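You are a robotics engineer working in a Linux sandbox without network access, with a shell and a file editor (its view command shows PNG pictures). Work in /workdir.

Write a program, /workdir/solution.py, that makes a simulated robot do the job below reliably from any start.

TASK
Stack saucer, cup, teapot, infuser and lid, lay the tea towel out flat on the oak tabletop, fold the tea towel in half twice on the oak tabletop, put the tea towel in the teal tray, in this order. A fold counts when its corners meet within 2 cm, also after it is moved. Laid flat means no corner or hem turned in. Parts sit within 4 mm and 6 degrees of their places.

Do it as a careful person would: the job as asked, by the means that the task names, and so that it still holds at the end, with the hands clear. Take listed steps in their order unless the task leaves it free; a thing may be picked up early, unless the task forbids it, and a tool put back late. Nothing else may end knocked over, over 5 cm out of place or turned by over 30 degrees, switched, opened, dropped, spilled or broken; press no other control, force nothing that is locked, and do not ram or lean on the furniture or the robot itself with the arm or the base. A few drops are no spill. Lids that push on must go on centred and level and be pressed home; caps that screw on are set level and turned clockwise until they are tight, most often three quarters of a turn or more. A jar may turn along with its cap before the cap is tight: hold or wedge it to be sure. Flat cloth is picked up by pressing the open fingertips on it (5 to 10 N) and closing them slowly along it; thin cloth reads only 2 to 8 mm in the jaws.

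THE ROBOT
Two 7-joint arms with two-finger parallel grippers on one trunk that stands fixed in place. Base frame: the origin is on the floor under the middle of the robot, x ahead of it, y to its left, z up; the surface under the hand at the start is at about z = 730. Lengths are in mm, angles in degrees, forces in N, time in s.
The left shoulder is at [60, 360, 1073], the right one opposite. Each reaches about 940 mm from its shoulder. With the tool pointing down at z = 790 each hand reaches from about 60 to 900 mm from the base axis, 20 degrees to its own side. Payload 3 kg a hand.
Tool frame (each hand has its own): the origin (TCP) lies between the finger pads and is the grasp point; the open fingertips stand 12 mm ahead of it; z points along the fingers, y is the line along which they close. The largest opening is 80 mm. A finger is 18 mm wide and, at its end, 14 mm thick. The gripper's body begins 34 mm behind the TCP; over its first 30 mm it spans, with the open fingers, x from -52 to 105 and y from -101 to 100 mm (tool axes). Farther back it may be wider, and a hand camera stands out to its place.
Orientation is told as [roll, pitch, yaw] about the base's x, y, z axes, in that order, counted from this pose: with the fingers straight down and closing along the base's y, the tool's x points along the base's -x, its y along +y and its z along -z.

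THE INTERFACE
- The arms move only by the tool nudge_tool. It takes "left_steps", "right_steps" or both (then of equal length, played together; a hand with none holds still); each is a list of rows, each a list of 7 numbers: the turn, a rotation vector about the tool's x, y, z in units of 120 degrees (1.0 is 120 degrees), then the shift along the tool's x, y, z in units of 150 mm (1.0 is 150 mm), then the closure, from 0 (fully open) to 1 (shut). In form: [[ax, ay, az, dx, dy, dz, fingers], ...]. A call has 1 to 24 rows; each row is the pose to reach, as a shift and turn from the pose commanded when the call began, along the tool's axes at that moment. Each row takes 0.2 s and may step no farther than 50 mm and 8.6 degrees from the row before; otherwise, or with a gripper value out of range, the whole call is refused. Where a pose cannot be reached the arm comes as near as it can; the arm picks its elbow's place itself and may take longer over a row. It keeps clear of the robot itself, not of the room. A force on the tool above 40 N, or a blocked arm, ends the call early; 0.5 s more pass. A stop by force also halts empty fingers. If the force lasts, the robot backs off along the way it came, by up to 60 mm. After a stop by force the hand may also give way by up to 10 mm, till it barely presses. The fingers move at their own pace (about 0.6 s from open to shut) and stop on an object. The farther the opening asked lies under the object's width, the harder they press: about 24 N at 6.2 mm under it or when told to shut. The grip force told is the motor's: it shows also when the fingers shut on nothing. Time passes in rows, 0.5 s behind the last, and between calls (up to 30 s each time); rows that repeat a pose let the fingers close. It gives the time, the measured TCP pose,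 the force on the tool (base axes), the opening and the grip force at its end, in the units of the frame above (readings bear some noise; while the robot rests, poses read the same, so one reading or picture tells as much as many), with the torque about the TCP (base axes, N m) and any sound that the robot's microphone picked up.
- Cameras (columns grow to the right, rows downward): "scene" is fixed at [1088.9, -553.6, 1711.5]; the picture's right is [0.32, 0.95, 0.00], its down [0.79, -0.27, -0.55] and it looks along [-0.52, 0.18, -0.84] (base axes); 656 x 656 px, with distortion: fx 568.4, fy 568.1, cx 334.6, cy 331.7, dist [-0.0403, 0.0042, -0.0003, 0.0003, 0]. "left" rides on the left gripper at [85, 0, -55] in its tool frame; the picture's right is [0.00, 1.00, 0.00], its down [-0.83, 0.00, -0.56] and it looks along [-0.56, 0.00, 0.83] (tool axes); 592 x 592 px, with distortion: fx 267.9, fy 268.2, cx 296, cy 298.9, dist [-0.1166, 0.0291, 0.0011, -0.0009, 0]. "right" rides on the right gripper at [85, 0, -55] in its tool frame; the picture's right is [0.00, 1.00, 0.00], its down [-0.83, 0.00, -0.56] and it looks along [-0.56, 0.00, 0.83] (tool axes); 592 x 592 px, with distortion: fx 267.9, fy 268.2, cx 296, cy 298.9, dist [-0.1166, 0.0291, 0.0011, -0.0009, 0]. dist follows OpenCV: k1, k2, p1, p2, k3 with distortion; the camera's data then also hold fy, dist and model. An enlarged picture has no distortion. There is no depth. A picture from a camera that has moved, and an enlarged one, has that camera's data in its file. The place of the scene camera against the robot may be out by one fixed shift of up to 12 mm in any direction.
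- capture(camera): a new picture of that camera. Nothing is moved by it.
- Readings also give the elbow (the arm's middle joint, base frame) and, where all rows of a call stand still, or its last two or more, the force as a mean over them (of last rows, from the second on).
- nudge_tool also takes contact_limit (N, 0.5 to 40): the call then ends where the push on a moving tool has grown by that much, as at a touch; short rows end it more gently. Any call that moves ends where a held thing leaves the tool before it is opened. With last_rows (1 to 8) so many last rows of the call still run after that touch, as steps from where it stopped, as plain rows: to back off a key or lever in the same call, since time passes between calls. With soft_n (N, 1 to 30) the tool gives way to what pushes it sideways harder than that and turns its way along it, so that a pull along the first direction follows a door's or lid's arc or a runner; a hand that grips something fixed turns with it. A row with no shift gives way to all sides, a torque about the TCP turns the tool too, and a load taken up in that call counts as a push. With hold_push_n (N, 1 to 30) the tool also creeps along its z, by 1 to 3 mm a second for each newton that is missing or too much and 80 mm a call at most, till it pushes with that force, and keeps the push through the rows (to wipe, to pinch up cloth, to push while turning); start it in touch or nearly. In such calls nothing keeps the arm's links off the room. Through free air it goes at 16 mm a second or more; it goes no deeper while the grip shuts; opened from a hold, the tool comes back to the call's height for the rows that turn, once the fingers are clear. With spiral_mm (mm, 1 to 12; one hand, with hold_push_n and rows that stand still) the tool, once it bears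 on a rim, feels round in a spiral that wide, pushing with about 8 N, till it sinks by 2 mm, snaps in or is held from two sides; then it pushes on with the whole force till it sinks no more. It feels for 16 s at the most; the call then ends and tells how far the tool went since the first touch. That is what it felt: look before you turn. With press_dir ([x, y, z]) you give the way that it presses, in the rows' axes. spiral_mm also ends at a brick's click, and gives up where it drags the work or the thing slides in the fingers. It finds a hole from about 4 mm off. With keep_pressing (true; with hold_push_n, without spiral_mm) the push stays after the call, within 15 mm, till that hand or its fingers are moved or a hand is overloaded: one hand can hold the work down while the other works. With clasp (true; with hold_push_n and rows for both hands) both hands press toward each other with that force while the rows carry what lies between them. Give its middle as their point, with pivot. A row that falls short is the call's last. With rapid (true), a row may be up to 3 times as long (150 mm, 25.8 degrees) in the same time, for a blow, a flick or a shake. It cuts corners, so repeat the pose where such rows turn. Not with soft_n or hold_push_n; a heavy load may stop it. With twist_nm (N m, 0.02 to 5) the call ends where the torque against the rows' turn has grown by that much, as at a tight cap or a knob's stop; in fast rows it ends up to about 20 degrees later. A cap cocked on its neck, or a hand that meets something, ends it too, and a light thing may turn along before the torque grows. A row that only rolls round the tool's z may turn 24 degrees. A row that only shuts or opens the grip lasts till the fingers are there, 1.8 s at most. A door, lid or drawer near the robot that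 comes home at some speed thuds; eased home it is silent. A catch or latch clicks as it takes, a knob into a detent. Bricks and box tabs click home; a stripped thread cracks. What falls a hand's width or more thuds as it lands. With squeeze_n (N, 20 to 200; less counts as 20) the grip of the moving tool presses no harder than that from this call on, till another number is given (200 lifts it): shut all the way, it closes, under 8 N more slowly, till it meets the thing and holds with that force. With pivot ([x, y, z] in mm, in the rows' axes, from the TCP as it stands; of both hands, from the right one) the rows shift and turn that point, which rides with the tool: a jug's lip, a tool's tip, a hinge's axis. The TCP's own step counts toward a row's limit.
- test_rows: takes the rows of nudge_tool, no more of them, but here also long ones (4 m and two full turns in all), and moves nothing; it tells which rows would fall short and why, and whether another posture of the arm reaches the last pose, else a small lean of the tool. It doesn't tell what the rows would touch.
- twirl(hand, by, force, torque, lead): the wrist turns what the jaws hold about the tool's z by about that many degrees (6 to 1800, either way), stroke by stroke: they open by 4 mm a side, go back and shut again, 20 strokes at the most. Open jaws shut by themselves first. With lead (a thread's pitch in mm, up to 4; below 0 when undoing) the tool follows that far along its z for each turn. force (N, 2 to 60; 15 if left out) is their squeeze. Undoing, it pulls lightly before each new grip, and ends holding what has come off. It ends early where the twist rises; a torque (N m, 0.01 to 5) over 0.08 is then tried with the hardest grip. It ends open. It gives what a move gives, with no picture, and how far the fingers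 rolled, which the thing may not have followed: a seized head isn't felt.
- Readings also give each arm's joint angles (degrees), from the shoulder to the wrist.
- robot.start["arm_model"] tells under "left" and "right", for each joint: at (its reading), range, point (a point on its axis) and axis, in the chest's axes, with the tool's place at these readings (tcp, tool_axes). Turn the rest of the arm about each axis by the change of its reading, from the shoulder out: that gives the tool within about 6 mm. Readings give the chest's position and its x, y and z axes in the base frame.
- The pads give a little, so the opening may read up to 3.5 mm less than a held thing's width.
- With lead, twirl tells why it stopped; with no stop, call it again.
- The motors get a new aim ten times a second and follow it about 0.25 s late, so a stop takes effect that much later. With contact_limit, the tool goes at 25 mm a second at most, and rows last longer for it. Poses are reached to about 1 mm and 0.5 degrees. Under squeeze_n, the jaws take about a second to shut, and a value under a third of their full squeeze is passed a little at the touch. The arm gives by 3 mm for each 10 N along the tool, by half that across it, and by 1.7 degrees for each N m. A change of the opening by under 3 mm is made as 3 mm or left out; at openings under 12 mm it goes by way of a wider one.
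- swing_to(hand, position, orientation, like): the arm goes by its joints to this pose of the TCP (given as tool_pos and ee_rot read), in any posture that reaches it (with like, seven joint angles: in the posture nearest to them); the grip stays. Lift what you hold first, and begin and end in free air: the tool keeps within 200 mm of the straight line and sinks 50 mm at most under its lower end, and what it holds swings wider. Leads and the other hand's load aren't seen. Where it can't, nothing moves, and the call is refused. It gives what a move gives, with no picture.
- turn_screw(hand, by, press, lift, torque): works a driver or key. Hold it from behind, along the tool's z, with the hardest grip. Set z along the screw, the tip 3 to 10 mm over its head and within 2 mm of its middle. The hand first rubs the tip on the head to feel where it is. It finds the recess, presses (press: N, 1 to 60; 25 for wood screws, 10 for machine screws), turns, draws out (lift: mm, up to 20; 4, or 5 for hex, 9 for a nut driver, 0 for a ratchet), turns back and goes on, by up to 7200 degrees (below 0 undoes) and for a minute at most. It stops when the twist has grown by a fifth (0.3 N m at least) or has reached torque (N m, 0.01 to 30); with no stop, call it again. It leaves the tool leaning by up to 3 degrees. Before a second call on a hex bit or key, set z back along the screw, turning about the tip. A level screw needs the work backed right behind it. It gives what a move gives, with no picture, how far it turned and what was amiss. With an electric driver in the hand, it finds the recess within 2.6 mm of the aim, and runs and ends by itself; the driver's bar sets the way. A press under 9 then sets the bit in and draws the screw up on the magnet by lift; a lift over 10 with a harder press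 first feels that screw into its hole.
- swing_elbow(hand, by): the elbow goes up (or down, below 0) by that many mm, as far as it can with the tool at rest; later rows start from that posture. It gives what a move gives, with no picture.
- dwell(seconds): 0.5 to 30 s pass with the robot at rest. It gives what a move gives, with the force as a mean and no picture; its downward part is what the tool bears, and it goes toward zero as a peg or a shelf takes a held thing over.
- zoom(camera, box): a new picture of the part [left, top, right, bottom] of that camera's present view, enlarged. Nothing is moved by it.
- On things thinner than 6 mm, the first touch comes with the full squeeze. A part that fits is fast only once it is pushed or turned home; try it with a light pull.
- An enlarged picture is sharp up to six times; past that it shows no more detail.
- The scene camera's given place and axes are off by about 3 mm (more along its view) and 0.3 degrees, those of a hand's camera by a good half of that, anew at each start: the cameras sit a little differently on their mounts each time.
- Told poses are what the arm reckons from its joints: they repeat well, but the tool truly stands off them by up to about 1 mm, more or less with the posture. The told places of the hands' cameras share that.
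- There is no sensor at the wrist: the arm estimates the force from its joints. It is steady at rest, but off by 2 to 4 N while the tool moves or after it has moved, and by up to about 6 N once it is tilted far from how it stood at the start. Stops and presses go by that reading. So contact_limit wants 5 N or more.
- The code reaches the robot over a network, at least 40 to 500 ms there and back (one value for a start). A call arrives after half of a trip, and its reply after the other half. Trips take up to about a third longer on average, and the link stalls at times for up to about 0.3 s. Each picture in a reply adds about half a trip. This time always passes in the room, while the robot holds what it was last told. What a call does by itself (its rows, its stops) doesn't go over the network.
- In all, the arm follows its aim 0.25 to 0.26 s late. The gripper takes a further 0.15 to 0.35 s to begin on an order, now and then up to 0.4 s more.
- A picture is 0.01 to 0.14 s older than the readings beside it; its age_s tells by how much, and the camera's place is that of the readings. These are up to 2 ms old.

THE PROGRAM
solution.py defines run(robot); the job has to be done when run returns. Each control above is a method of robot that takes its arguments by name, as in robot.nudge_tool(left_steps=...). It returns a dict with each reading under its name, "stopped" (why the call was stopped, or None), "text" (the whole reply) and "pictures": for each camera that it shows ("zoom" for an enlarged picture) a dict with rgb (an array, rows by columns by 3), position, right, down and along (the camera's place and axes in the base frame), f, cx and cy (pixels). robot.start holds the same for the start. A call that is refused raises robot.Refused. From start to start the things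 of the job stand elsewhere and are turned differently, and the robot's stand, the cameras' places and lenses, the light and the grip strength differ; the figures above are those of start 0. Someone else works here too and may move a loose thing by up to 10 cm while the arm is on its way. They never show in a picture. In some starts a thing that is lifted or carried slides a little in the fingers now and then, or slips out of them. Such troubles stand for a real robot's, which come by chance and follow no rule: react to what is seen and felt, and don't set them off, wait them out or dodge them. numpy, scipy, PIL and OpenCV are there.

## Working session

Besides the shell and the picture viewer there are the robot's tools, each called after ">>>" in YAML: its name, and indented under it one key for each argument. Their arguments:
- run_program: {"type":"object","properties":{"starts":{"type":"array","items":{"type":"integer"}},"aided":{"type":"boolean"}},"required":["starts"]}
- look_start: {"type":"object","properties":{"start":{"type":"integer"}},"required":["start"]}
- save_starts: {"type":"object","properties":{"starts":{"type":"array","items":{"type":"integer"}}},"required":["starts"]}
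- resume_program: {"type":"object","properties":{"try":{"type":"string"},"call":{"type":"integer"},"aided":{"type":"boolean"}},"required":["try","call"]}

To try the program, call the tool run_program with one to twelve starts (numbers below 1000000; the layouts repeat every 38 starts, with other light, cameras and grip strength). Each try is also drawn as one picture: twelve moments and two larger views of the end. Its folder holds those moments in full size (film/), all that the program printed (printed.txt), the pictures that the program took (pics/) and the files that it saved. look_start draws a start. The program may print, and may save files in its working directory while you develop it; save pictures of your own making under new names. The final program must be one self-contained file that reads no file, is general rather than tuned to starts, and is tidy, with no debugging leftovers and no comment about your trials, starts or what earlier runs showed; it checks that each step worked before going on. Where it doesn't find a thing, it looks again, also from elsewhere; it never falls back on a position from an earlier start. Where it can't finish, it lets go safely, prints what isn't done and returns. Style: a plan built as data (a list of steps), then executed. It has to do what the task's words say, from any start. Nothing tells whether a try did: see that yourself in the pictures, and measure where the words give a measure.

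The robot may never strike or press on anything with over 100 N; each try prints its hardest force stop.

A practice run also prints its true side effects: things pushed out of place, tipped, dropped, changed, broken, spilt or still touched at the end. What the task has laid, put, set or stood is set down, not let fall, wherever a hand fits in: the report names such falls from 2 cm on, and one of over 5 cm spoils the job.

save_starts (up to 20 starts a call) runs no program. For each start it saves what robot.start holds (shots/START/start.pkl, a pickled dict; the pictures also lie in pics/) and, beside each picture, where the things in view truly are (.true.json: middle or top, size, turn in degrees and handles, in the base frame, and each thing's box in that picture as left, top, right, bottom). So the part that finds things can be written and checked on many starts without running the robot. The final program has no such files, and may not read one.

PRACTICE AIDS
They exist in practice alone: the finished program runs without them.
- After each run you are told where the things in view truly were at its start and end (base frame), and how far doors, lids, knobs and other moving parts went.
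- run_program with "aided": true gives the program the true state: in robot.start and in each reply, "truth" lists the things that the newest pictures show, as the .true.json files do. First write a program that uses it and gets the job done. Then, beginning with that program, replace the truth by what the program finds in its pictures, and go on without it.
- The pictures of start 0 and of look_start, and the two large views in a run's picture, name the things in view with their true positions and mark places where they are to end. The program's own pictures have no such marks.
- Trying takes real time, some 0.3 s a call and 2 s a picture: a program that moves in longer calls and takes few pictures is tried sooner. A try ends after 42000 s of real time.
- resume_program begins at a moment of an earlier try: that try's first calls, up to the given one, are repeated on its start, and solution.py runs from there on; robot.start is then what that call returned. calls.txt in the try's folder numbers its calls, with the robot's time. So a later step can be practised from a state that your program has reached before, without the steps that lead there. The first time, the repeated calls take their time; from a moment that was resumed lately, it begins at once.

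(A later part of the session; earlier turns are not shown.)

```bash
cd /workdir; cat dev/fold.py
```

```text
# ---------------------------------------------------------------- folding

INSET = 21.0
RIDGE = 64.0
TWO_LAYERS = (3.5, 9.0)
SCOOP_IN = 10.5
INTO_TRAY = ((135.0, 122.0), (85.0, 125.0), (18.0, 100.0), (-43.0, 55.0), (-39.0, 28.0))
PACKET = TOWEL / 2
HEADINGS = np.arange(-180.0, 180.0, 15.0)


def fold_path(low, brush):
    """The crease's way down, as distances from its end and heights. The hems first brush the table, then trail."""
    return ((low + brush + 30.0, low + 30.0), (low + brush + 10.0, low + 7.0), (low + 10.0, low - 12.0),
            (0.45 * low, 0.6 * low), (0.0, 27.0), (-45.0, 35.0))


def pinch_single(job, poses):
    """Pinches both ends of a line on one layer of cloth."""
    if pleat(job, poses).min() < 0.6:
        unpleat(job, HANDS)
        raise Failed("the towel's middle line was not gripped")


def pinch_double(job, poses):
    """Pinches a line on two layers: first its creased end, which is lifted so that both rise in a ridge to the open end.

    A pleat there that has not taken both layers, or has doubled, is smoothed out and made again.
    """
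    rig = job.rig
    second, first = sorted(HANDS, key=lambda hand: poses[hand][0] @ bearing(job.crease))
    pleat(job, {first: poses[first]})
    (p, axes), line = rig.aim[first], at_height(poses[second][0] - poses[first][0], 0.0)
    top = p + UP * RIDGE + unit(line) * (norm(line) - np.sqrt(norm(line) ** 2 - RIDGE ** 2) - 2.0)
    leant = poses_of({first: (top, yaw_of(axes)), second: stage_of(poses)[second]})[first][1]
    axes = max(axes, leant, key=lambda x: arm_gap(posed_balls(first, top, x), posed_balls(second, *poses[second])))
    rig.move(first, (top, axes), step=20.0, persist=2); miss(job, 'ridge')
    for inward in (0.0, 5.0, -3.0):
        p, axes = poses[second]
        if TWO_LAYERS[0] < pleat(job, {second: (p - unit(line) * inward, axes)})[0] < TWO_LAYERS[1]:
            jaw(job, second); return
        miss(job, 'thin'); jaw(job, second)
        unpleat(job, [second]); miss(job, 'smoothed')
    raise Failed("the towel's middle line was not gripped")


@dataclass
class Fold:
    """How a fold is made: the pinching and how far in from each end, the way down, and the size that it gives.

    The half that comes to lie below takes the longer way round the bend at the table. Tools that are tilted toward
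    the trailing cloth add a bend the other way, which evens that out.
    """
    pinching: object
    insets: tuple
    path: tuple
    size: np.ndarray
    tilt: float


FIRST_FOLD = Fold(pinch_single, (INSET, INSET), fold_path(185.0, 55.0), TOWEL / (2, 1) + 4.0, 35.0)
SECOND_FOLD = Fold(pinch_double, (INSET + 2.0, INSET - 2.0), fold_path(119.0, 85.0), PACKET[::-1] + 4.0, 35.0)


def off_free_table(job, points, margin):
    """A cost for cloth that lies at these points, near a tray or the table's edge."""
    room = np.minimum(clear_of_trays(job, points), -job.table.outside(TABLE_HALF, points))
    return lacking(room, margin, 3.0) + lacking(job.tray.outside(TRAY_HALF, points), 2.0 * margin, 5.0)


def piece_cost(job, middles, angles, size):
    """The same for whole rectangles of this size, with their first side along the headings."""
    return np.max([off_free_table(job, middles + bearing(angles) * u * size[0] + bearing(angles + 90.0) * v * size[1], 16.0)
                   for u, v in product((-0.5, 0.0, 0.5), repeat=2)], 0)


def creasing_cost(job, middles, angles, length):
    """How badly the hands, back to back, could pinch the ends of lines of this length."""
    costs = []
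    for line in (angles, angles + 180.0):
        half, places = bearing(line) * (length / 2 - INSET), at_height(middles, TABLE_Z + 22.0)
        stage = {"left": (places - half, line), "right": (places + half, line + 180.0)}
        costs.append(stage_cost(job, stage, 300.0) + sum(chatter_cost(hand, p - half * side / 3) for side, (hand, (p, _)) in zip((1, -1), stage.items())))
    return np.minimum(*costs)


def move_towel(job, frame, goal):
    """Slides the towel by its middle from one frame to another, by at most a quarter turn at a time, and looks at it there."""
    turned = wrap(goal.angle - frame.angle)
    if abs(turned) > 100.0:
        halfway = Frame(goal.centre, frame.angle + turned / 2)
        move_towel(job, frame, halfway)
        return move_towel(job, job.outline.box(halfway.angle)[0], goal)
    slide(job, [(0.0, frame.centre, frame.angle + yaw) for yaw in (0.0, 90.0)], goal.centre - frame.centre, turned)
    job.towel, job.crease = goal.centre, goal.angle
    job.outline = see_towel(job, closely=True); miss(job, 'slid')


def check_fold(job, wanted):
    """Checks that the towel's outline is the rectangle that a fold of this size gives."""
    frame, size = job.outline.box(job.crease)
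    corners, deepest = job.outline.dents(frame, size)
    note('fold', job.table.local(job.towel), job.table.local(frame.centre), frame.angle - job.table.angle, size, corners, deepest, job.outline.area / wanted.prod(), np.ptp(job.outline.edges_across(frame, 30.0 - size[0] / 2, 15.0)), 'towel'); miss(job, 'fold'); study(job)
    if np.any(np.abs(size - wanted) > (10.0, 15.0)) or max(corners.max(), deepest) > 12.5:
        raise Failed("the towel's edges do not meet")


def line_options(job, ends):
    """Costs and poses for pinching both ends of a line, at best square to it and with the hands back to back."""
    angle, options = heading(ends[1] - ends[0]), []
    ways = [[(0.3 * skew ** 2, end, angle + skew) for skew in (0.0, -9.0, 9.0, -18.0, 18.0)] for end in ends]
    for order in (ways, ways[::-1]):
        for cost, poses in press_pairs(job, dict(zip(HANDS, order)), PLEAT_GAP):
            facing = sum(np.dot(axes[:, 0], np.mean(ends, 0) - p) > 0.0 for p, axes in poses.values())
            options.append((cost + 15.0 * facing, poses))
    return options


def bring_within_reach(job, reluctance):
    """Slides the towel to where both hands can pinch its middle line, if that is so much easier than where it lies."""
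    frame, size = job.outline.box(job.crease)
    middles, angles = job.table.grid(220.0, 140.0, 20.0)[:, :, None], frame.angle + np.arange(-90.0, 91.0, 15.0)
    moving = reluctance + piece_cost(job, middles, angles, size) + norm(middles - frame.centre) / 10.0 + np.abs(angles - frame.angle) / 5.0
    order = np.argsort(moving + creasing_cost(job, middles, angles, size[0]), axis=None)[RANKS[:11]]
    places = [(0.0, frame)] + [(moving[i, j, k], Frame(middles[i, j, 0], angles[k])) for i, j, k in zip(*np.unravel_index(order, moving.shape))]
    options = []
    for cost, there in places:
        if not options or cost < options[0][0] + 60.0:
            pinches = line_options(job, there.at(np.array([-1.0, 1.0]) * (size[0] / 2 - INSET), 0.0))
            options += [(cost + min(more for more, _ in pinches), there, pinches)] if pinches else []
    for cost, there, pinches in sorted(options, key=lambda option: option[0]):
        with suppress(Stuck):
            reachable(job, sorted(pinches, key=lambda option: option[0])[:3], PLEAT_GAP)
            break
    else:
        raise Failed("no place was found to fold the towel")
    note('within', cost, job.table.local(there.centre), there.angle - job.table.angle, there is frame)
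    if there is not frame:
        move_towel(job, frame, there)


def plan_fold(job, way, outlook, tilt):
    """Chooses how the hands, as they stand, lay the fold down; outlook gives the costs of what follows."""
    aim, path = job.rig.aim, way.path
    line = aim["right"][0] - aim["left"][0]
    span = norm(line)
    grid = np.meshgrid(np.arange(-260.0, 201.0, 20.0), np.arange(-160.0, 141.0, 20.0), HEADINGS, (1.0, -1.0))
    u, v, angle, side = (x.ravel() for x in grid)
    grips = [yaw_of(aim[hand][1]) - heading(line) for hand in HANDS]
    lays = Lays(*job.table.at(u, v).T[:2], job.table.angle + angle, side, *grips)
    turned = np.abs(wrap(lays.angle - heading(line)))
    costs = turned / 6.0 + norm(lays.at(0.0, path[0][0]) - at_height(aim["left"][0] + line / 2, TABLE_Z)) / 25.0
    costs += piece_cost(job, lays.at(0.0, (path[1][0] - 10.0) / 2), lays.angle, (span + 2 * INSET, path[1][0] + 10.0))
    best = np.flatnonzero((costs < 100.0) & (turned < 125.0))
    lays = lays[best]
    stages = lays.stages(span, path)
    costs = costs[best] + sum(stage_cost(job, stages[i], upright, tilt * lays.side)
                              for i, upright in ((0, 50.0), (2, 400.0), (3, 100.0), (4, 150.0), (5, 10.0))) / 2
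    for hand in HANDS:
        roll = wrist_roll(hand, *stages[0][hand]) - wrist_roll(hand, aim[hand][0], yaw_of(aim[hand][1]))
        costs += IMPOSSIBLE * (np.abs(roll) > 170.0)
    costs += outlook(lays.at(0.0, way.size[0] / 2 - 20.0), lays.onward())
    lift = raised(job, HANDS, path[0][1] + 5.0)
    return lays[choose(job, "lay the fold down", costs,
                       lambda index: legs_through(job, [lift] + lays[index].stages(span, path), tilt * lays[index].side))]


def lay_fold(job, poses, lay, tilt, way):
    """Lifts the line that was pinched at these poses, till both halves hang together, and lays them down."""
    lift = {hand: (at_height(p, TABLE_Z + way.path[0][1] + 5.0), yaw) for hand, (p, yaw) in stage_of(poses).items()}
    *stages, tipping = lay.stages(norm(lift["left"][0] - lift["right"][0]), way.path)
    convey(job, [lift] + stages, 28.0, tilt * lay.side); miss(job, 'down', lay.onward())
    release(job, HANDS, 24.0, [tipping])


def fold(job, way, outlook):
    """Folds the towel on the middle line that runs along job.crease, and checks the outline that this gives."""
    frame, size = job.outline.box(job.crease)
    places = (size[0] / 2 - np.array(way.insets)) * (-1.0, 1.0)
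    ends = [frame.at(u, job.outline.edges_across(frame, u * 0.8).mean()) for u in places]
    note('ends', [job.table.local(e) for e in ends], 'towel')
    poses = reachable(job, line_options(job, ends), PLEAT_GAP)
    job.go(above(poses, PLEAT_GAP))
    for tilt in (way.tilt, 24.0, 10.0):
        with suppress(Stuck):
            lay = plan_fold(job, way, outlook, tilt)
            break
    else:
        raise Stuck("no way was found to lay the fold down")
    note('tilt', tilt)
    way.pinching(job, poses)
    miss(job, 'pinched', heading(poses["right"][0] - poses["left"][0]) - 90.0 * lay.side)
    job.crease = float(lay.onward())
    lay_fold(job, poses, lay, tilt, way)
    job.towel = lay.at(0.0, way.size[0] / 2 - 20.0)
    job.outline = see_towel(job, closely=True)
    check_fold(job, way.size)


def fold_across(job):
    """Folds the flat towel so that its short edges meet, at best with its far end on top, since that may curl up."""
    def outlook(middles, creases):
        return np.minimum(creasing_cost(job, middles, creases, PACKET[0]), 80.0) + 10.0 * bearing(creases) @ job.table.u + 10.0

    job.crease = job.table.angle + 90.0
    bring_within_reach(job, 160.0)
    fold(job, FIRST_FOLD, outlook)


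def tray_frame(job):
    """The teal tray's frame, with v pointing to the free part of the table."""
    return Frame(job.tray.centre, job.table.angle + wrap(job.tray.angle - job.table.angle, 180.0))


def tray_hand(job):
    return min(HANDS, key=lambda hand: norm(job.tray.centre - SHOULDER[hand]))


def boarding_cost(job, middles, creases):
    """How badly packets lie for being taken by the crease and drawn into the tray."""
    tray, grips = tray_frame(job), middles + bearing(creases) * (PACKET[1] / 2 - SCOOP_IN)
    along, back, _ = np.moveaxis(tray.local(grips), -1, 0)
    cost = np.minimum(np.abs(wrap(creases - tray.angle + 90.0)) / 2.0, 25.0) + np.hypot(along, back - 170.0) / 15.0
    return cost + lacking(back, 162.0, 3.0) + np.minimum(chatter_cost(tray_hand(job), grips), 90.0) / 3


def fold_again(job):
    """Folds the towel at right angles to its first crease."""
    bring_within_reach(job, 60.0)
    fold(job, SECOND_FOLD, partial(boarding_cost, job))


def board_tray(job, tray):
    """Takes the packet by its last crease and draws it over the rim into the tray. Tells whether it was gripped."""
    hand, (frame, size) = tray_hand(job), job.outline.box(job.crease)
    places = tray.at(np.arange(-100.0, 101.0, 20.0), 235.0)
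    costs = boarding_cost(job, places, tray.angle - 90.0)
    note('boarding', boarding_cost(job, frame.centre, frame.angle), costs.min(), tray.local(frame.centre), wrap(frame.angle - tray.angle + 90.0))
    if boarding_cost(job, frame.centre, frame.angle) > costs.min() + 16.0:
        move_towel(job, frame, Frame(places[np.argmin(costs)], tray.angle - 90.0))
        frame, size = job.outline.box(job.crease)
    grip = frame.at(size[0] / 2 - SCOOP_IN, 0.0)
    along, back, _ = tray.local(grip)
    path = [tray.at(along, max(back - 60.0, 160.0), 120.0)] + [tray.at(0.0, v, h) for v, h in INTO_TRAY]

    def stages_of(poses):
        p, yaw = stage_of(poses)[hand]
        return [{hand: (p + UP * 25.0, yaw)}] + [{hand: (q, yaw + tray.angle - 90.0 - frame.angle)} for q in path]

    options = press_poses(job, hand, [(0.0, grip, frame.angle + 90.0)], SCOOP.gap)
    poses = reachable(job, [(cost + sum(stage_cost(job, x) for x in stages_of(poses)[1:5]), poses) for cost, poses in options], SCOOP.gap)
    gripped = pinch(job, poses, SCOOP)
    miss(job, 'scoop')
    if gripped:
        convey(job, stages_of(poses), step=20.0); miss(job, 'in')
        job.towel = tray.centre
    release(job, [hand], 26.0)
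    return gripped


def put_away(job):
    """Puts the packet in the tray and checks that it lies there as it was folded.

    A crease that gives no grip on all four layers has a loose outer loop, so the corners of that packet do not meet.
    """
    see_tray(job)
    tray = tray_frame(job)
    for _ in range(2):
        if board_tray(job, tray):
            break
        job.outline = see_towel(job, closely=True)
        check_fold(job, SECOND_FOLD.size)
    else:
        raise Failed("the packet was not gripped")
    job.outline = see_towel(job, closely=True)
    frame, size = job.outline.box(tray.angle - 90.0)
    note('tray', tray.local(job.outline.rim).min(0)[:2], tray.local(job.outline.rim).max(0)[:2], size, *job.outline.dents(frame, size), 'towel'); miss(job, 'tray'); study(job)
    if tray.outside(TRAY_HALF, job.outline.rim).max() > 3.0:
        raise Failed("the towel does not lie inside the tray")
    job.crease = tray.angle - 90.0
    check_fold(job, SECOND_FOLD.size)
```

```bash
cd /workdir; cat dev/cloth.py
```

```text
# ---------------------------------------------------------------- seeing the towel

TOWEL = np.array([392.0, 270.0])


def yellowness(view):
    red, yellow, _ = np.moveaxis(view.tones, -1, 0)
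    return (ramp(yellow - red, 0.28, 0.62) * ramp(red, -0.2, -0.05)).astype(np.float32)


def outer_contour(mask):
    """The columns and rows round a mask's largest patch."""
    return max(cv2.findContours(mask.astype(np.uint8), cv2.RETR_EXTERNAL, cv2.CHAIN_APPROX_NONE)[0], key=len)[:, 0]


@dataclass
class Tip:
    """A pointed place of the outline, with ways to pinch it (a cost, the middle and the tool's yaw).

    free is its distance from the nearest notch, where another flap may begin to cover it.
    """
    point: np.ndarray
    angle: float
    pinches: list
    free: float = np.inf


class Outline:
    """The towel as it shows from above: its area, its middle, and points 2 mm apart round its rim."""
    CELL = 1.5

    def __init__(self, views, table):
        points = table.grid(TABLE_HALF[0] + 45.0, TABLE_HALF[1], self.CELL, 2.0)[:-int(45.0 / self.CELL)]
        cover, count = pooled(views, [yellowness(view) for view in views], points)
        labels, number = ndimage.label(ndimage.binary_opening(ndimage.gaussian_filter(cover, 0.7) > 0.5))
        sizes = np.bincount(labels.ravel(), minlength=2)[1:] * self.CELL ** 2
        if sizes.max() < 1500.0:
            raise Failed("the towel was not seen")
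        mask = ndimage.binary_fill_holes(labels == np.argmax(sizes) + 1)
        self.area, self.middle = mask.sum() * self.CELL ** 2, points[mask].mean(0)
        columns, rows = outer_contour(mask).T
        rim = ndimage.gaussian_filter1d(points[rows, columns], 1.0, axis=0, mode="wrap")
        length = np.cumsum(norm(rim - np.roll(rim, 1, 0)))
        chosen = np.searchsorted(length, np.arange(0.0, length[-1], 2.0))
        self.rim, self.sure = rim[chosen], ndimage.binary_erosion(count > 0, iterations=3, border_value=1)[rows, columns][chosen]
        if np.cross(self.rim, np.roll(self.rim, -1, 0))[:, 2].sum() < 0:
            self.rim, self.sure = self.rim[::-1], self.sure[::-1]
        self.rim += np.cross(unit(np.roll(self.rim, -2, 0) - np.roll(self.rim, 2, 0)), UP) * self.CELL / 2

    def angles(self, reach):
        """The inner angle at each point of the rim, between chords over so many points, and the way that halves it."""
        ahead, behind = (unit(np.roll(self.rim, way * reach, 0) - self.rim) for way in (-1, 1))
        return (heading(behind) - heading(ahead)) % 360.0, unit(ahead + behind)

    def tips(self):
        rim, count, (angle, halving), (bend, _) = self.rim, len(self.rim), self.angles(18), self.angles(9)
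        sharpest = (angle == ndimage.minimum_filter1d(angle, 31, mode="wrap")) & (angle < 140.0)
        notches = rim[(bend == ndimage.maximum_filter1d(bend, 21, mode="wrap")) & (bend > 205.0)]
        tips = []
        for i in np.flatnonzero(sharpest & ndimage.minimum_filter1d(self.sure, 31, mode="wrap")):
            pinches = []
            for way in (1, -1):
                near, middle, far, across = (rim[(i + way * k) % count] for k in (4, 15, 27, -15))
                inward = np.cross(UP, unit(far - near)) * way
                point = middle + inward * min(12.0, norm(across - middle) / 2)
                pinches += [(abs(skew) / 4.0, point, heading(inward) + skew) for skew in (0.0, -20.0, 20.0)]
            pinches += [(cost, rim[i] + halving[i] * 34.0, heading(halving[i]) + skew) for cost, skew in ((12.0, 90.0), (18.0, 0.0))]
            tips.append(Tip(rim[i], angle[i], pinches, norm(notches - rim[i]).min(initial=np.inf)))
        return tips

    def box(self, angle):
        """The frame and the size of the rectangle that the rim follows, with u nearest to this heading."""
        centre, _, turned = cv2.minAreaRect(self.rim[:, :2].astype(np.float32))
        frame = Frame((*centre, 0.0), angle + wrap(turned - angle, 90.0))
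        for _ in range(3):
            local = frame.local(self.rim)[:, :2]
            half, sides, slopes = np.abs(local).max(0), np.zeros((2, 2)), []
            for axis, sign in product((0, 1), (-1, 1)):
                on = (local[:, axis] * sign > half[axis] / 2) & (np.abs(local[:, 1 - axis]) < 0.7 * half[1 - axis])
                along, out = local[on, 1 - axis], local[on, axis]
                if on.sum() < 10:
                    return frame, 2 * half
                sides[axis, (sign + 1) // 2] = np.median(out)
                slopes.append((np.polyfit(along, out, 1)[0] * (1 if axis else -1), half[1 - axis] ** 2))
            slope = np.average(np.array(slopes)[:, 0], weights=np.array(slopes)[:, 1])
            frame = Frame(frame.at(*sides.mean(1)), frame.angle + np.degrees(np.arctan(slope)))
        return frame, sides[:, 1] - sides[:, 0]

    def edges_across(self, frame, u, band=25.0):
        """Where the rim lies on both sides of a frame's u axis, near this place along it."""
        local = frame.local(self.rim)
        near = local[np.abs(local[:, 0] - u) < band, 1]
        if not (np.any(near < 0) and np.any(near > 0)):
            raise Failed("the towel has lost its shape")
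        return np.array([np.median(near[near < 0]), np.median(near[near > 0])])

    def dents(self, frame, size):
        """How far the rim stays from each corner of a rectangle, and its deepest dent anywhere."""
        corners = frame.at(size[0] / 2 * np.array([-1, -1, 1, 1]), size[1] / 2 * np.array([-1, 1, -1, 1]), 2.0)
        return norm(self.rim - corners[:, None]).min(1), -frame.outside(size / 2, self.rim).min()

    def bluntness(self, frame, size):
        """How far the rim stays from the point where its two straight runs would meet, at each corner."""
        local, gaps = frame.local(self.rim)[:, :2], []
        for signs in product((-1, 1), repeat=2):
            inside = size / 2 - local * signs
            runs = [inside[(inside[:, axis] < 25.0) & (np.abs(inside[:, 1 - axis] - 42.0) < 17.0), axis] for axis in (0, 1)]
            gaps.append(norm(inside - [np.median(run) for run in runs]).min() if all(map(len, runs)) else np.inf)
        return np.array(gaps)


def see_towel(job, closely=False):
    """The outline of the towel on the table. Closely takes two looks from right above it."""
    views = []
    for place in (job.towel, job.table.at(-120.0, -150.0), job.table.at(-120.0, 120.0), job.table.at(100.0, 0.0)):
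        if closely and not views:
            hand = job.hover(place, 360.0)
            views.append(job.capture(hand))
            job.turn_half_round(hand)
            views.append(job.capture(hand))
        else:
            views.append(job.look(place, 430.0))
        try:
            outline = Outline(views, job.table)
        except Failed:
            continue
        job.towel = outline.middle
        note('towel', outline)
        if outline.sure.mean() > 0.97 or len(views) > 3:
            return outline
    raise Lost("the towel was not found")


def scene_width(job, frame):
    """How wide the scene camera shows the towel across a frame's u axis, near its centre, where no arm hides it."""
    view, points = job.capture("scene"), frame.grid(30.0, 220.0, 5.0, 2.0)
    cover, seen = view.sample(yellowness(view), points)
    for hand in HANDS:
        offsets = posed_balls(hand, *job.rig.aim[hand]) - points[..., None, :]
        seen &= np.all(norm(np.cross(offsets, unit(view.origin - points)[..., None, :])) > BALLS + 15.0, -1)
    hidden = ~seen & (np.abs(frame.local(points)[..., 1]) < TOWEL[1] / 2)
    note('hidden', hidden.mean())
    return 5.0 * np.median(np.sum((cover > 0.5) & seen | hidden, 1))


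def lower_tips(view, guess):
    """Rays to the lowest places of the hanging towel's outline in a picture, with the outline's angle at each.

    Cloth seen edge-on is pale, so the outline takes in whatever is faintly yellow and joins the plainly yellow part.
    """
    across = np.cross(unit(at_height(guess - view.origin, 0.0)), UP)
    points = guess + np.arange(-200.0, 200.0)[:, None] * across + np.arange(-150.0, 310.0)[:, None, None] * UP
    tones, seen = view.sample(view.tones, points)
    red, yellow, _ = np.moveaxis(tones, -1, 0)
    labels = ndimage.label(seen & (yellow - red > 0.45) & (red > -0.1))[0]
    plain = np.isin(labels, np.flatnonzero(np.bincount(labels.ravel())[1:] > 300) + 1)
    if not plain.any():
        raise Failed("the hanging towel was not seen")
    tint, away = yellow - 0.7 * np.abs(red), ndimage.distance_transform_edt(~plain)
    faint = seen & (away < 55.0) & (tint > np.median(tint[(away > 25.0) & (away < 90.0)]) + 0.1)
    tips = []
    for mask in (plain, faint | plain):
        labels = ndimage.label(mask, np.ones((3, 3)))[0]
        rim = outer_contour(labels == np.argmax(np.bincount(labels[plain])))
        before, after = (unit(np.roll(rim, way * 14, 0) - rim) for way in (1, -1))
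        angle = np.degrees(np.arccos(np.clip(np.sum(before * after, -1), -1.0, 1.0)))
        height = rim[:, 1] + angle / 8.0
        lowest = (height == ndimage.minimum_filter1d(height, 41, mode="wrap")) & (height < height.min() + 70.0)
        tips += [(unit(points[rim[i, 1], rim[i, 0]] - view.origin), angle[i])
                 for i in sorted(np.flatnonzero(lowest), key=height.take)[:3]]
    return tips


def lowest_point(views, guess):
    """The lowest place of the hanging towel on which the views agree, and whether it is plainly a corner."""
    sightings, options = [[(view.origin, *tip) for tip in lower_tips(view, guess)] for view in views], []
    for some in [sightings, *combinations(sightings, 2)]:
        for origins, rays, angles in (zip(*tips) for tips in product(*some)):
            off_ray = [np.eye(3) - np.outer(ray, ray) for ray in rays]
            point = np.linalg.solve(sum(off_ray), sum(x @ origin for x, origin in zip(off_ray, origins)))
            apart = max(norm(x @ (point - origin)) for x, origin in zip(off_ray, origins))
            doubt = 8.0 * apart if some is sightings else 24.0 * apart + 60.0
            cost = point[2] + doubt + max(angles) / 4.0 + IMPOSSIBLE * (norm(point - guess) > 330.0)
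            options.append((cost, point, doubt < 100.0 and max(angles) < 130.0))
    return min(options, key=lambda option: option[0])[1:]


# ---------------------------------------------------------------- handling cloth

@dataclass
class Grip:
    """How to pinch: the push, the fingers' gap when set down and when the pleat stands, and their rise then.

    They close through the gaps in shut only till they bear on the pleat, since a hard squeeze makes layers slide on
    each other. A pleat that reads thinner than least has not taken every layer; one thicker than most has doubled.
    """
    push: float
    gap: float
    narrow: float
    rise: float
    shut: tuple
    least: float = 0.6
    most: float = np.inf


NIP = Grip(9.0, 42.0, 14.0, 2.6, (0.0,))
WIDE_NIP = Grip(9.0, 56.0, 16.0, 2.6, (0.0,))
PLEAT_GAP = 54.0
SCOOP = Grip(9.0, 45.0, 18.0, 2.6, (5.3, 2.0), 3.4, 7.5)
PRESSING_LEANS = (-40.0, -30.0, -20.0, -12.0, -6.0, 0.0, 6.0, 12.0, 20.0, 30.0, 40.0)


def clear_of_trays(job, points):
    return np.minimum(job.tray.outside(TRAY_HALF, points), job.tea_tray.outside(TEA_TRAY_HALF, points))


def clear_of_china(job, points, radius=0.0):
    """How far points, or level discs round them, are from the tea things with their handles."""
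    room = np.inf
    for part, placing in job.placings.items():
        reach = max([part.radius] + [r for r, _ in part.limbs]) / 2 + part.radius / 2
        beside = norm((points - placing.foot)[..., :2]) - reach - radius
        room = np.minimum(room, np.maximum(beside, points[..., 2] - placing.foot[2] - part.height))
    return room


def arm_room(job, hand, p, axes):
    """How far a whole arm stays above the trays and off the tea things."""
    undersides = posed_balls(hand, p, axes) - UP * BALLS[:, None]
    return min(clear_of_china(job, undersides, BALLS).min(), undersides[:, 2].min() - TABLE_Z - TRAY_RIM)


def forearm_cost(job, balls):
    """A cost that grows as the wrist or the forearm nears the tea things. The balls leave some 12 mm to spare."""
    room = clear_of_china(job, balls - UP * BALLS[:, None], BALLS)[..., 3:].min(-1)
    return lacking(room, 10.0, 3.0) + (room < -12.0) * IMPOSSIBLE


def asides(stage, tilt):
    """How two hands that are close lean their tools toward each other, which keeps the arms apart.

    Hands that stand back to back, with their cameras outward, need little of that. A tilt turns both tools about the
    line from the left hand to the right one, as far as the table leaves room.
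    """
    if len(stage) == 1:
        return dict.fromkeys(stage, 0.0)
    line = at_height(stage["right"][0] - stage["left"][0], 0.0)
    inward = {"left": unit(line), "right": -unit(line)}
    backs = sum(ramp(np.sum(bearing(stage[hand][1]) * inward[hand], -1), 0.8, 0.95) for hand in HANDS)
    lean = 0.36 * ramp(304.0 - 62.0 * backs - norm(line), 0.0, 55.0)
    most = 14.0 + np.degrees(np.arcsin(np.clip((stage["left"][0][..., 2] - TABLE_Z - 16.0) / 107.0, 0.0, 1.0)))
    slope = np.tan(np.radians(np.clip(tilt, -most, most)))
    return {hand: inward[hand] * (lean * np.hypot(slope, 1.0))[..., None] + np.cross(UP, unit(line)) * slope[..., None] for hand in HANDS}


def poses_of(stage, tilt=0.0):
    return {hand: (stage[hand][0], leant_for_reach(hand, *stage[hand], aside)) for hand, aside in asides(stage, tilt).items()}


def stage_of(poses):
    return {hand: (p, yaw_of(axes)) for hand, (p, axes) in poses.items()}


def headroom(job, p, pointing, yaw):
    """How far the lower corners of the gripper's body stay above the table and off the trays."""
    camera, across = tool_sides(pointing, yaw)
    corners = np.array([p - 34.0 * pointing + x * camera + y * across for x, y, z in HAND_BODY if z == -34.0])
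    heights = corners[..., 2] - TABLE_Z
    return np.min([np.maximum(frame.outside(half, corners), heights - top) for frame, half, top in (
        (job.table, TABLE_HALF, 0.0), (job.tray, TRAY_HALF, TRAY_RIM + 6.0), (job.tea_tray, TEA_TRAY_HALF, TEA_TRAY_RIM + 6.0))], (0, 1))


def stage_cost(job, stage, upright=30.0, tilt=0.0):
    """The cost of hands at places, given as {hand: (positions, yaws)} for any number of candidates at once."""
    cost, arms = 0.0, []
    for hand, aside in asides(stage, tilt).items():
        p, yaw = stage[hand]
        pointing, reached = pointing_for_reach(hand, p, aside)
        arms.append(arm_balls(hand, p, pointing, yaw))
        cost = cost + upright * (1.0 - np.sum(pointing * unit(aside - UP), -1)) + ~reached * IMPOSSIBLE
        cost = cost + lacking(160.0 - np.abs(wrist_roll(hand, p, yaw)), 25.0, 4.0) + column_cost(arms[-1])
        room = clear_of_china(job, arms[-1][..., :6, :] - UP * 35.0, 45.0).min(-1)
        cost = cost + lacking(room, 35.0, 4.0) + lacking(room, 20.0, 1.0) + np.minimum(forearm_cost(job, arms[-1]), 300.0)
        cost = cost + lacking(headroom(job, p, pointing, yaw), 11.0, 0.3) + lacking(wrist_bend(hand, arms[-1]), -4.0, 2.5)
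        for frame, half, rim in ((job.tray, TRAY_HALF, TRAY_RIM), (job.tea_tray, TEA_TRAY_HALF, TEA_TRAY_RIM)):
            cost = cost + lacking(np.maximum(frame.outside(half, p), p[..., 2] - TABLE_Z - rim + 28.0), 55.0, 1.5)
        cost = cost + lacking(p[..., 0], 230.0) + lacking(-job.table.local(p)[..., 0], 125.0 - TABLE_HALF[0], 2.0)
    return cost + crowding(*arms, *(SHOULDER[other(hand)][None] for hand in stage if len(stage) == 1))


def candidate(index, shape, stage):
    """One candidate's stage out of a stage of many."""
    return {hand: (np.broadcast_to(p, (*shape, 3))[index], np.broadcast_to(yaw, shape)[index])
            for hand, (p, yaw) in stage.items()}


def legs_through(job, stages, tilt=0.0):
    """Legs through stages, with the tools leant for reach. Two hands turn round each other without parting.

    A tilt sets in on the way from the first stage to the second.
    """
    now, legs = stage_of(job.rig.aim), []
    for count, stage in enumerate(stages):
        rolls = {hand: [wrist_roll(hand, *now[hand]), wrist_roll(hand, *stage[hand])] for hand in stage}
        parts = max(max(abs(rolls[hand][1] - rolls[hand][0]) / 60.0, norm(p - now[hand][0]) / 170.0)
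                    for hand, (p, _) in stage.items())
        for share in np.linspace(0.0, 1.0, int(parts) + 2)[1:]:
            places = {hand: now[hand][0] + (p - now[hand][0]) * share for hand, (p, _) in stage.items()}
            if len(stage) == 2:
                spans = [at_height(x["left"][0] - x["right"][0], 0.0) for x in (now, stage)]
                angle = heading(spans[0]) + wrap(heading(spans[1]) - heading(spans[0])) * share
                half = bearing(angle) * np.interp(share, (0, 1), norm(spans)) / 2
                middle = (places["left"] + places["right"]) / 2
                places = {hand: at_height(middle + half * side, places[hand][2]) for hand, side in zip(HANDS, (1, -1))}
            legs.append(poses_of({hand: (p, np.interp(share, (0, 1), rolls[hand]) - wrist_roll(hand, p, 0.0))
                                  for hand, p in places.items()}, tilt * ramp(count + share, 1.0, 2.0)))
        now.update(stage)
    return legs


def choose(job, what, costs, legs_of):
    """The index of the cheapest candidate whose legs clear everything and pass a dry run, or nearly do."""
    order, posts, best = np.argsort(costs, axis=None), job.posts(), (IMPOSSIBLE, None)
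    job.rig.raise_elbows(*HANDS)
    for flat in order[RANKS[RANKS < len(order)]]:
        index = np.unravel_index(flat, costs.shape)
        if costs[index] < best[0]:
            legs = legs_of(index)
            rows = job.rig.samples(legs, 60.0, 30.0)[1:]
            room = min((job.clearance(p, axes, 20.0, posts) for row in rows for p, axes, _ in row.values()), default=np.inf)
            short = job.rig.shortfall(legs) if room > 8.0 else np.inf
            note('choose', what[:22], costs[index], room, short, [(hand[0], job.table.local(p).astype(int), int(wrap(yaw_of(y) - job.table.angle))) for hand, (p, y) in legs[-1].items()] if short < 45 else '')
            if short < 45.0 and costs[index] + 2.0 * short < best[0]:
                best = (costs[index] + 2.0 * short, index)
    if best[1] is None:
        raise Stuck("no way was found to " + what)
    return best[1]


def convey(job, stages, step=40.0, tilt=0.0):
    """Takes the cloth through stages and checks that the hands still have it."""
    arrived = job.rig.play(legs_through(job, stages, tilt), step=step, persist=4, slack=28.0)
    note('convey', 'towel')
    if not all(job.holds(hand) for stage in stages for hand in stage):
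        raise Failed("the towel slipped out of the fingers")
    if not arrived:
        raise Stuck("the hands did not get through with the towel")


def raised(job, hands, h):
    """The stage in which the hands have risen, if need be, to a height above the table."""
    return {hand: (at_height(p, max(p[2], TABLE_Z + h)), yaw) for hand, (p, yaw) in stage_of(job.rig.aim).items() if hand in hands}


def pressing_cost(job, hand, p, axes, gap, posts):
    """A cost for how badly a hand could press on the table in a pose. No tray's rim may be near or between the fingers."""
    cost = job.pose_cost(hand, p, axes, gap, posts) + chatter_cost(hand, p, axes[:, 2])
    if cost >= IMPOSSIBLE:
        return cost
    balls, across = posed_balls(hand, p, axes), p + np.linspace(-1.0, 1.0, 11)[:, None] * axes[:, 1] * (gap / 2 + 14.0)
    cost += (np.abs(clear_of_trays(job, across)).min() < 18.0) * IMPOSSIBLE
    return cost + lacking(wrist_bend(hand, balls), 3.0, 2.5) + forearm_cost(job, balls)


def press_poses(job, hand, ways, gap):
    """Costs and poses for setting both fingertips on the cloth, from ways to do so: a cost, the middle and the yaw."""
    posts, options = job.posts(), []
    for (extra, point, yaw), half_turn, lean in product(ways, (0.0, 180.0), PRESSING_LEANS):
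        axes = tool_axes(yaw + half_turn, lean)
        p = at_height(point, TABLE_Z + 2.0 - TIP * axes[2, 2] + 9.0 * abs(axes[2, 0]))
        cost = extra + pressing_cost(job, hand, p, axes, gap, posts) + abs(lean) + lacking(30.0, abs(lean), 2.0)
        if cost < IMPOSSIBLE:
            options.append((cost + job.turn_cost(hand, p, axes) / 4, {hand: (p, axes)}))
    return options


def press_pairs(job, ways, gap):
    """The same for both hands at once, from each hand's ways."""
    options = [press_poses(job, hand, ways[hand], gap) for hand in HANDS]
    if not all(options):
        return []
    left, right = (np.array([posed_balls(hand, *poses[hand]) for _, poses in some]) for hand, some in zip(HANDS, options))
    crowds = crowding(left[:, None], right) / 2
    return [(a[0] + b[0] + crowd, {**a[1], **b[1]})
            for (a, b), crowd in zip(product(*options), crowds.ravel()) if crowd < IMPOSSIBLE / 2]


def reachable(job, options, gap):
    """The poses of the cheapest option (cost, {hand: pose}) that a dry run finds a way to, and up from."""
    options = sorted((option for option in options if option[0] < IMPOSSIBLE), key=lambda option: option[0])
    for rank in RANKS[RANKS < len(options)]:
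        poses = options[rank][1]
        job.park(*(hand for hand in HANDS if hand not in poses or rank > 2 or job.rig.twisted(hand)))
        lifted = poses_of({hand: (p + UP * 140.0, yaw_of(axes)) for hand, (p, axes) in poses.items()})
        if job.rig.can(job.legs_to(above(poses, gap)) + [poses, lifted]):
            note('reach', rank, options[rank][0], [(hand[0], job.table.local(p)[:2], yaw_of(axes) - job.table.angle, np.degrees(np.arccos(-axes[2, 2] * 0.999999))) for hand, (p, axes) in poses.items()])
            return poses
    raise Stuck("the hands do not get to the towel")


def above(poses, gap):
    return {hand: (p + UP * 60.0, axes, gap) for hand, (p, axes) in poses.items()}


def touch_down(job, poses, gap):
    """Brings the open fingertips to just above the cloth at poses ({hand: (position, axes)})."""
    job.outline = None
    job.go(above(poses, gap))
    job.rig.play([{hand: (p + UP * h,) for hand, (p, _) in poses.items()} for h in (16.0, 9.0, 5.0)], step=24.0)


def bear(job, hands, force, narrow=None):
    """Presses the fingertips on the cloth under them and may slowly change their gap."""
    rig = job.rig
    downs, gap = {hand: -rig.aim[hand][1][2] for hand in hands}, max(rig.gap[hand] for hand in hands)
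    alike = np.ptp(list(downs.values()), axis=0).max() < 0.2
    for some in [list(hands)] if alike else [[hand] for hand in hands]:
        down = [float(x) for x in unit(sum(downs[hand] for hand in some))]
        for rest in (6, 2, 2):
            legs = [dict(dict.fromkeys(some, ()), rows=rest)]
            if narrow:
                legs.append(dict(dict.fromkeys(some, (None, None, narrow)), rows=int(abs(gap - narrow) / 4.0)))
            rig.play(legs, persist=2, hold_push_n=force, press_dir=down)
            if "passed its limit" not in (rig.reading["stopped"] or ""):
                break
            rig.gap.update({hand: rig.width(hand) for hand in some})


def press(job, poses, gap, force, narrow=None):
    touch_down(job, poses, gap)
    bear(job, poses, force, narrow)


def gather(job, hands, grip):
    """Gathers pleats under the fingertips, takes the pressure off and closes on them. Tells whether every hand has one."""
    rig = job.rig
    job.cornered -= set(hands)
    bear(job, hands, grip.push, grip.narrow)
    note('gathered', 'towel')
    rig.settle(*hands)
    risen = {hand: (rig.aim[hand][0] + UP * grip.rise,) for hand in hands}
    give = {hand: 0.4 * np.clip(rig.force(hand)[2], 0.0, grip.push) for hand in hands}
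    rig.play([dict({hand: (risen[hand][0] + UP * give[hand],) for hand in hands}, rows=2)])
    rig.settle(*hands)
    for gap in grip.shut:
        closing = dict(dict.fromkeys(hands, (None, None, gap)), rows=3 if gap == grip.shut[0] else 1)
        rig.play([risen, closing, dict.fromkeys(hands, ())], persist=2)
        note('pinch', gap, [(rig.width(hand), rig.reading[hand + '_finger_force']) for hand in hands], 'towel')
        if all(rig.reading[hand + "_finger_force"] > 3.0 for hand in hands):
            break
    return all(grip.least < rig.width(hand) < grip.most for hand in hands)


def pinch(job, poses, grip):
    touch_down(job, poses, grip.gap)
    return gather(job, poses, grip)


def pleat(job, poses):
    """Shuts the fingertips while they still press on the cloth, so that no layer springs back. Gives the widths read."""
    press(job, poses, PLEAT_GAP, 9.0, 0.01)
    job.rig.gap.update(dict.fromkeys(poses, 0.0))
    job.rig.settle(*poses)
    note('pleat', [(job.rig.width(hand), job.rig.reading[hand + '_finger_force']) for hand in poses], 'towel')
    return np.array([job.rig.width(hand) for hand in poses])


def unpleat(job, hands):
    """Smooths pleats out by opening the fingertips while they press on the cloth."""
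    job.rig.play([dict.fromkeys(hands, (None, None, 12.0))])
    bear(job, hands, 9.0, OPEN)
    release(job, hands, OPEN)


def release(job, hands, gap=50.0, onward=()):
    """Opens the hands and lifts them away, after going onward through any stages, which tips the pleat over."""
    rig = job.rig
    if not hands:
        return
    job.cornered -= set(hands)
    rig.play([dict.fromkeys(hands, (None, None, gap))])
    legs = legs_through(job, onward) or [{hand: (rig.aim[hand][0] + UP * 8.0,) for hand in hands}]
    rig.play(legs + [{hand: (pose[0] + UP * 80.0,) for hand, pose in legs[-1].items()}], step=30.0, persist=2)


def stretch(job, longest):
    """Parts the hands slowly until the cloth between them is taut. Gives how far apart they then are."""
    rig = job.rig
    span = rig.aim["left"][0] - rig.aim["right"][0]
    outward = unit(span) * max(longest - norm(span), 6.0) / 2
    stage = {hand: (rig.aim[hand][0] + outward * side, yaw_of(rig.aim[hand][1])) for hand, side in zip(HANDS, (1, -1))}
    rig.play([poses_of(stage)], step=10.0, contact_limit=6.0)
    note('stretch', norm(rig.pose("left")[0] - rig.pose("right")[0]), 'towel')
    return norm(rig.pose("left")[0] - rig.pose("right")[0])
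```

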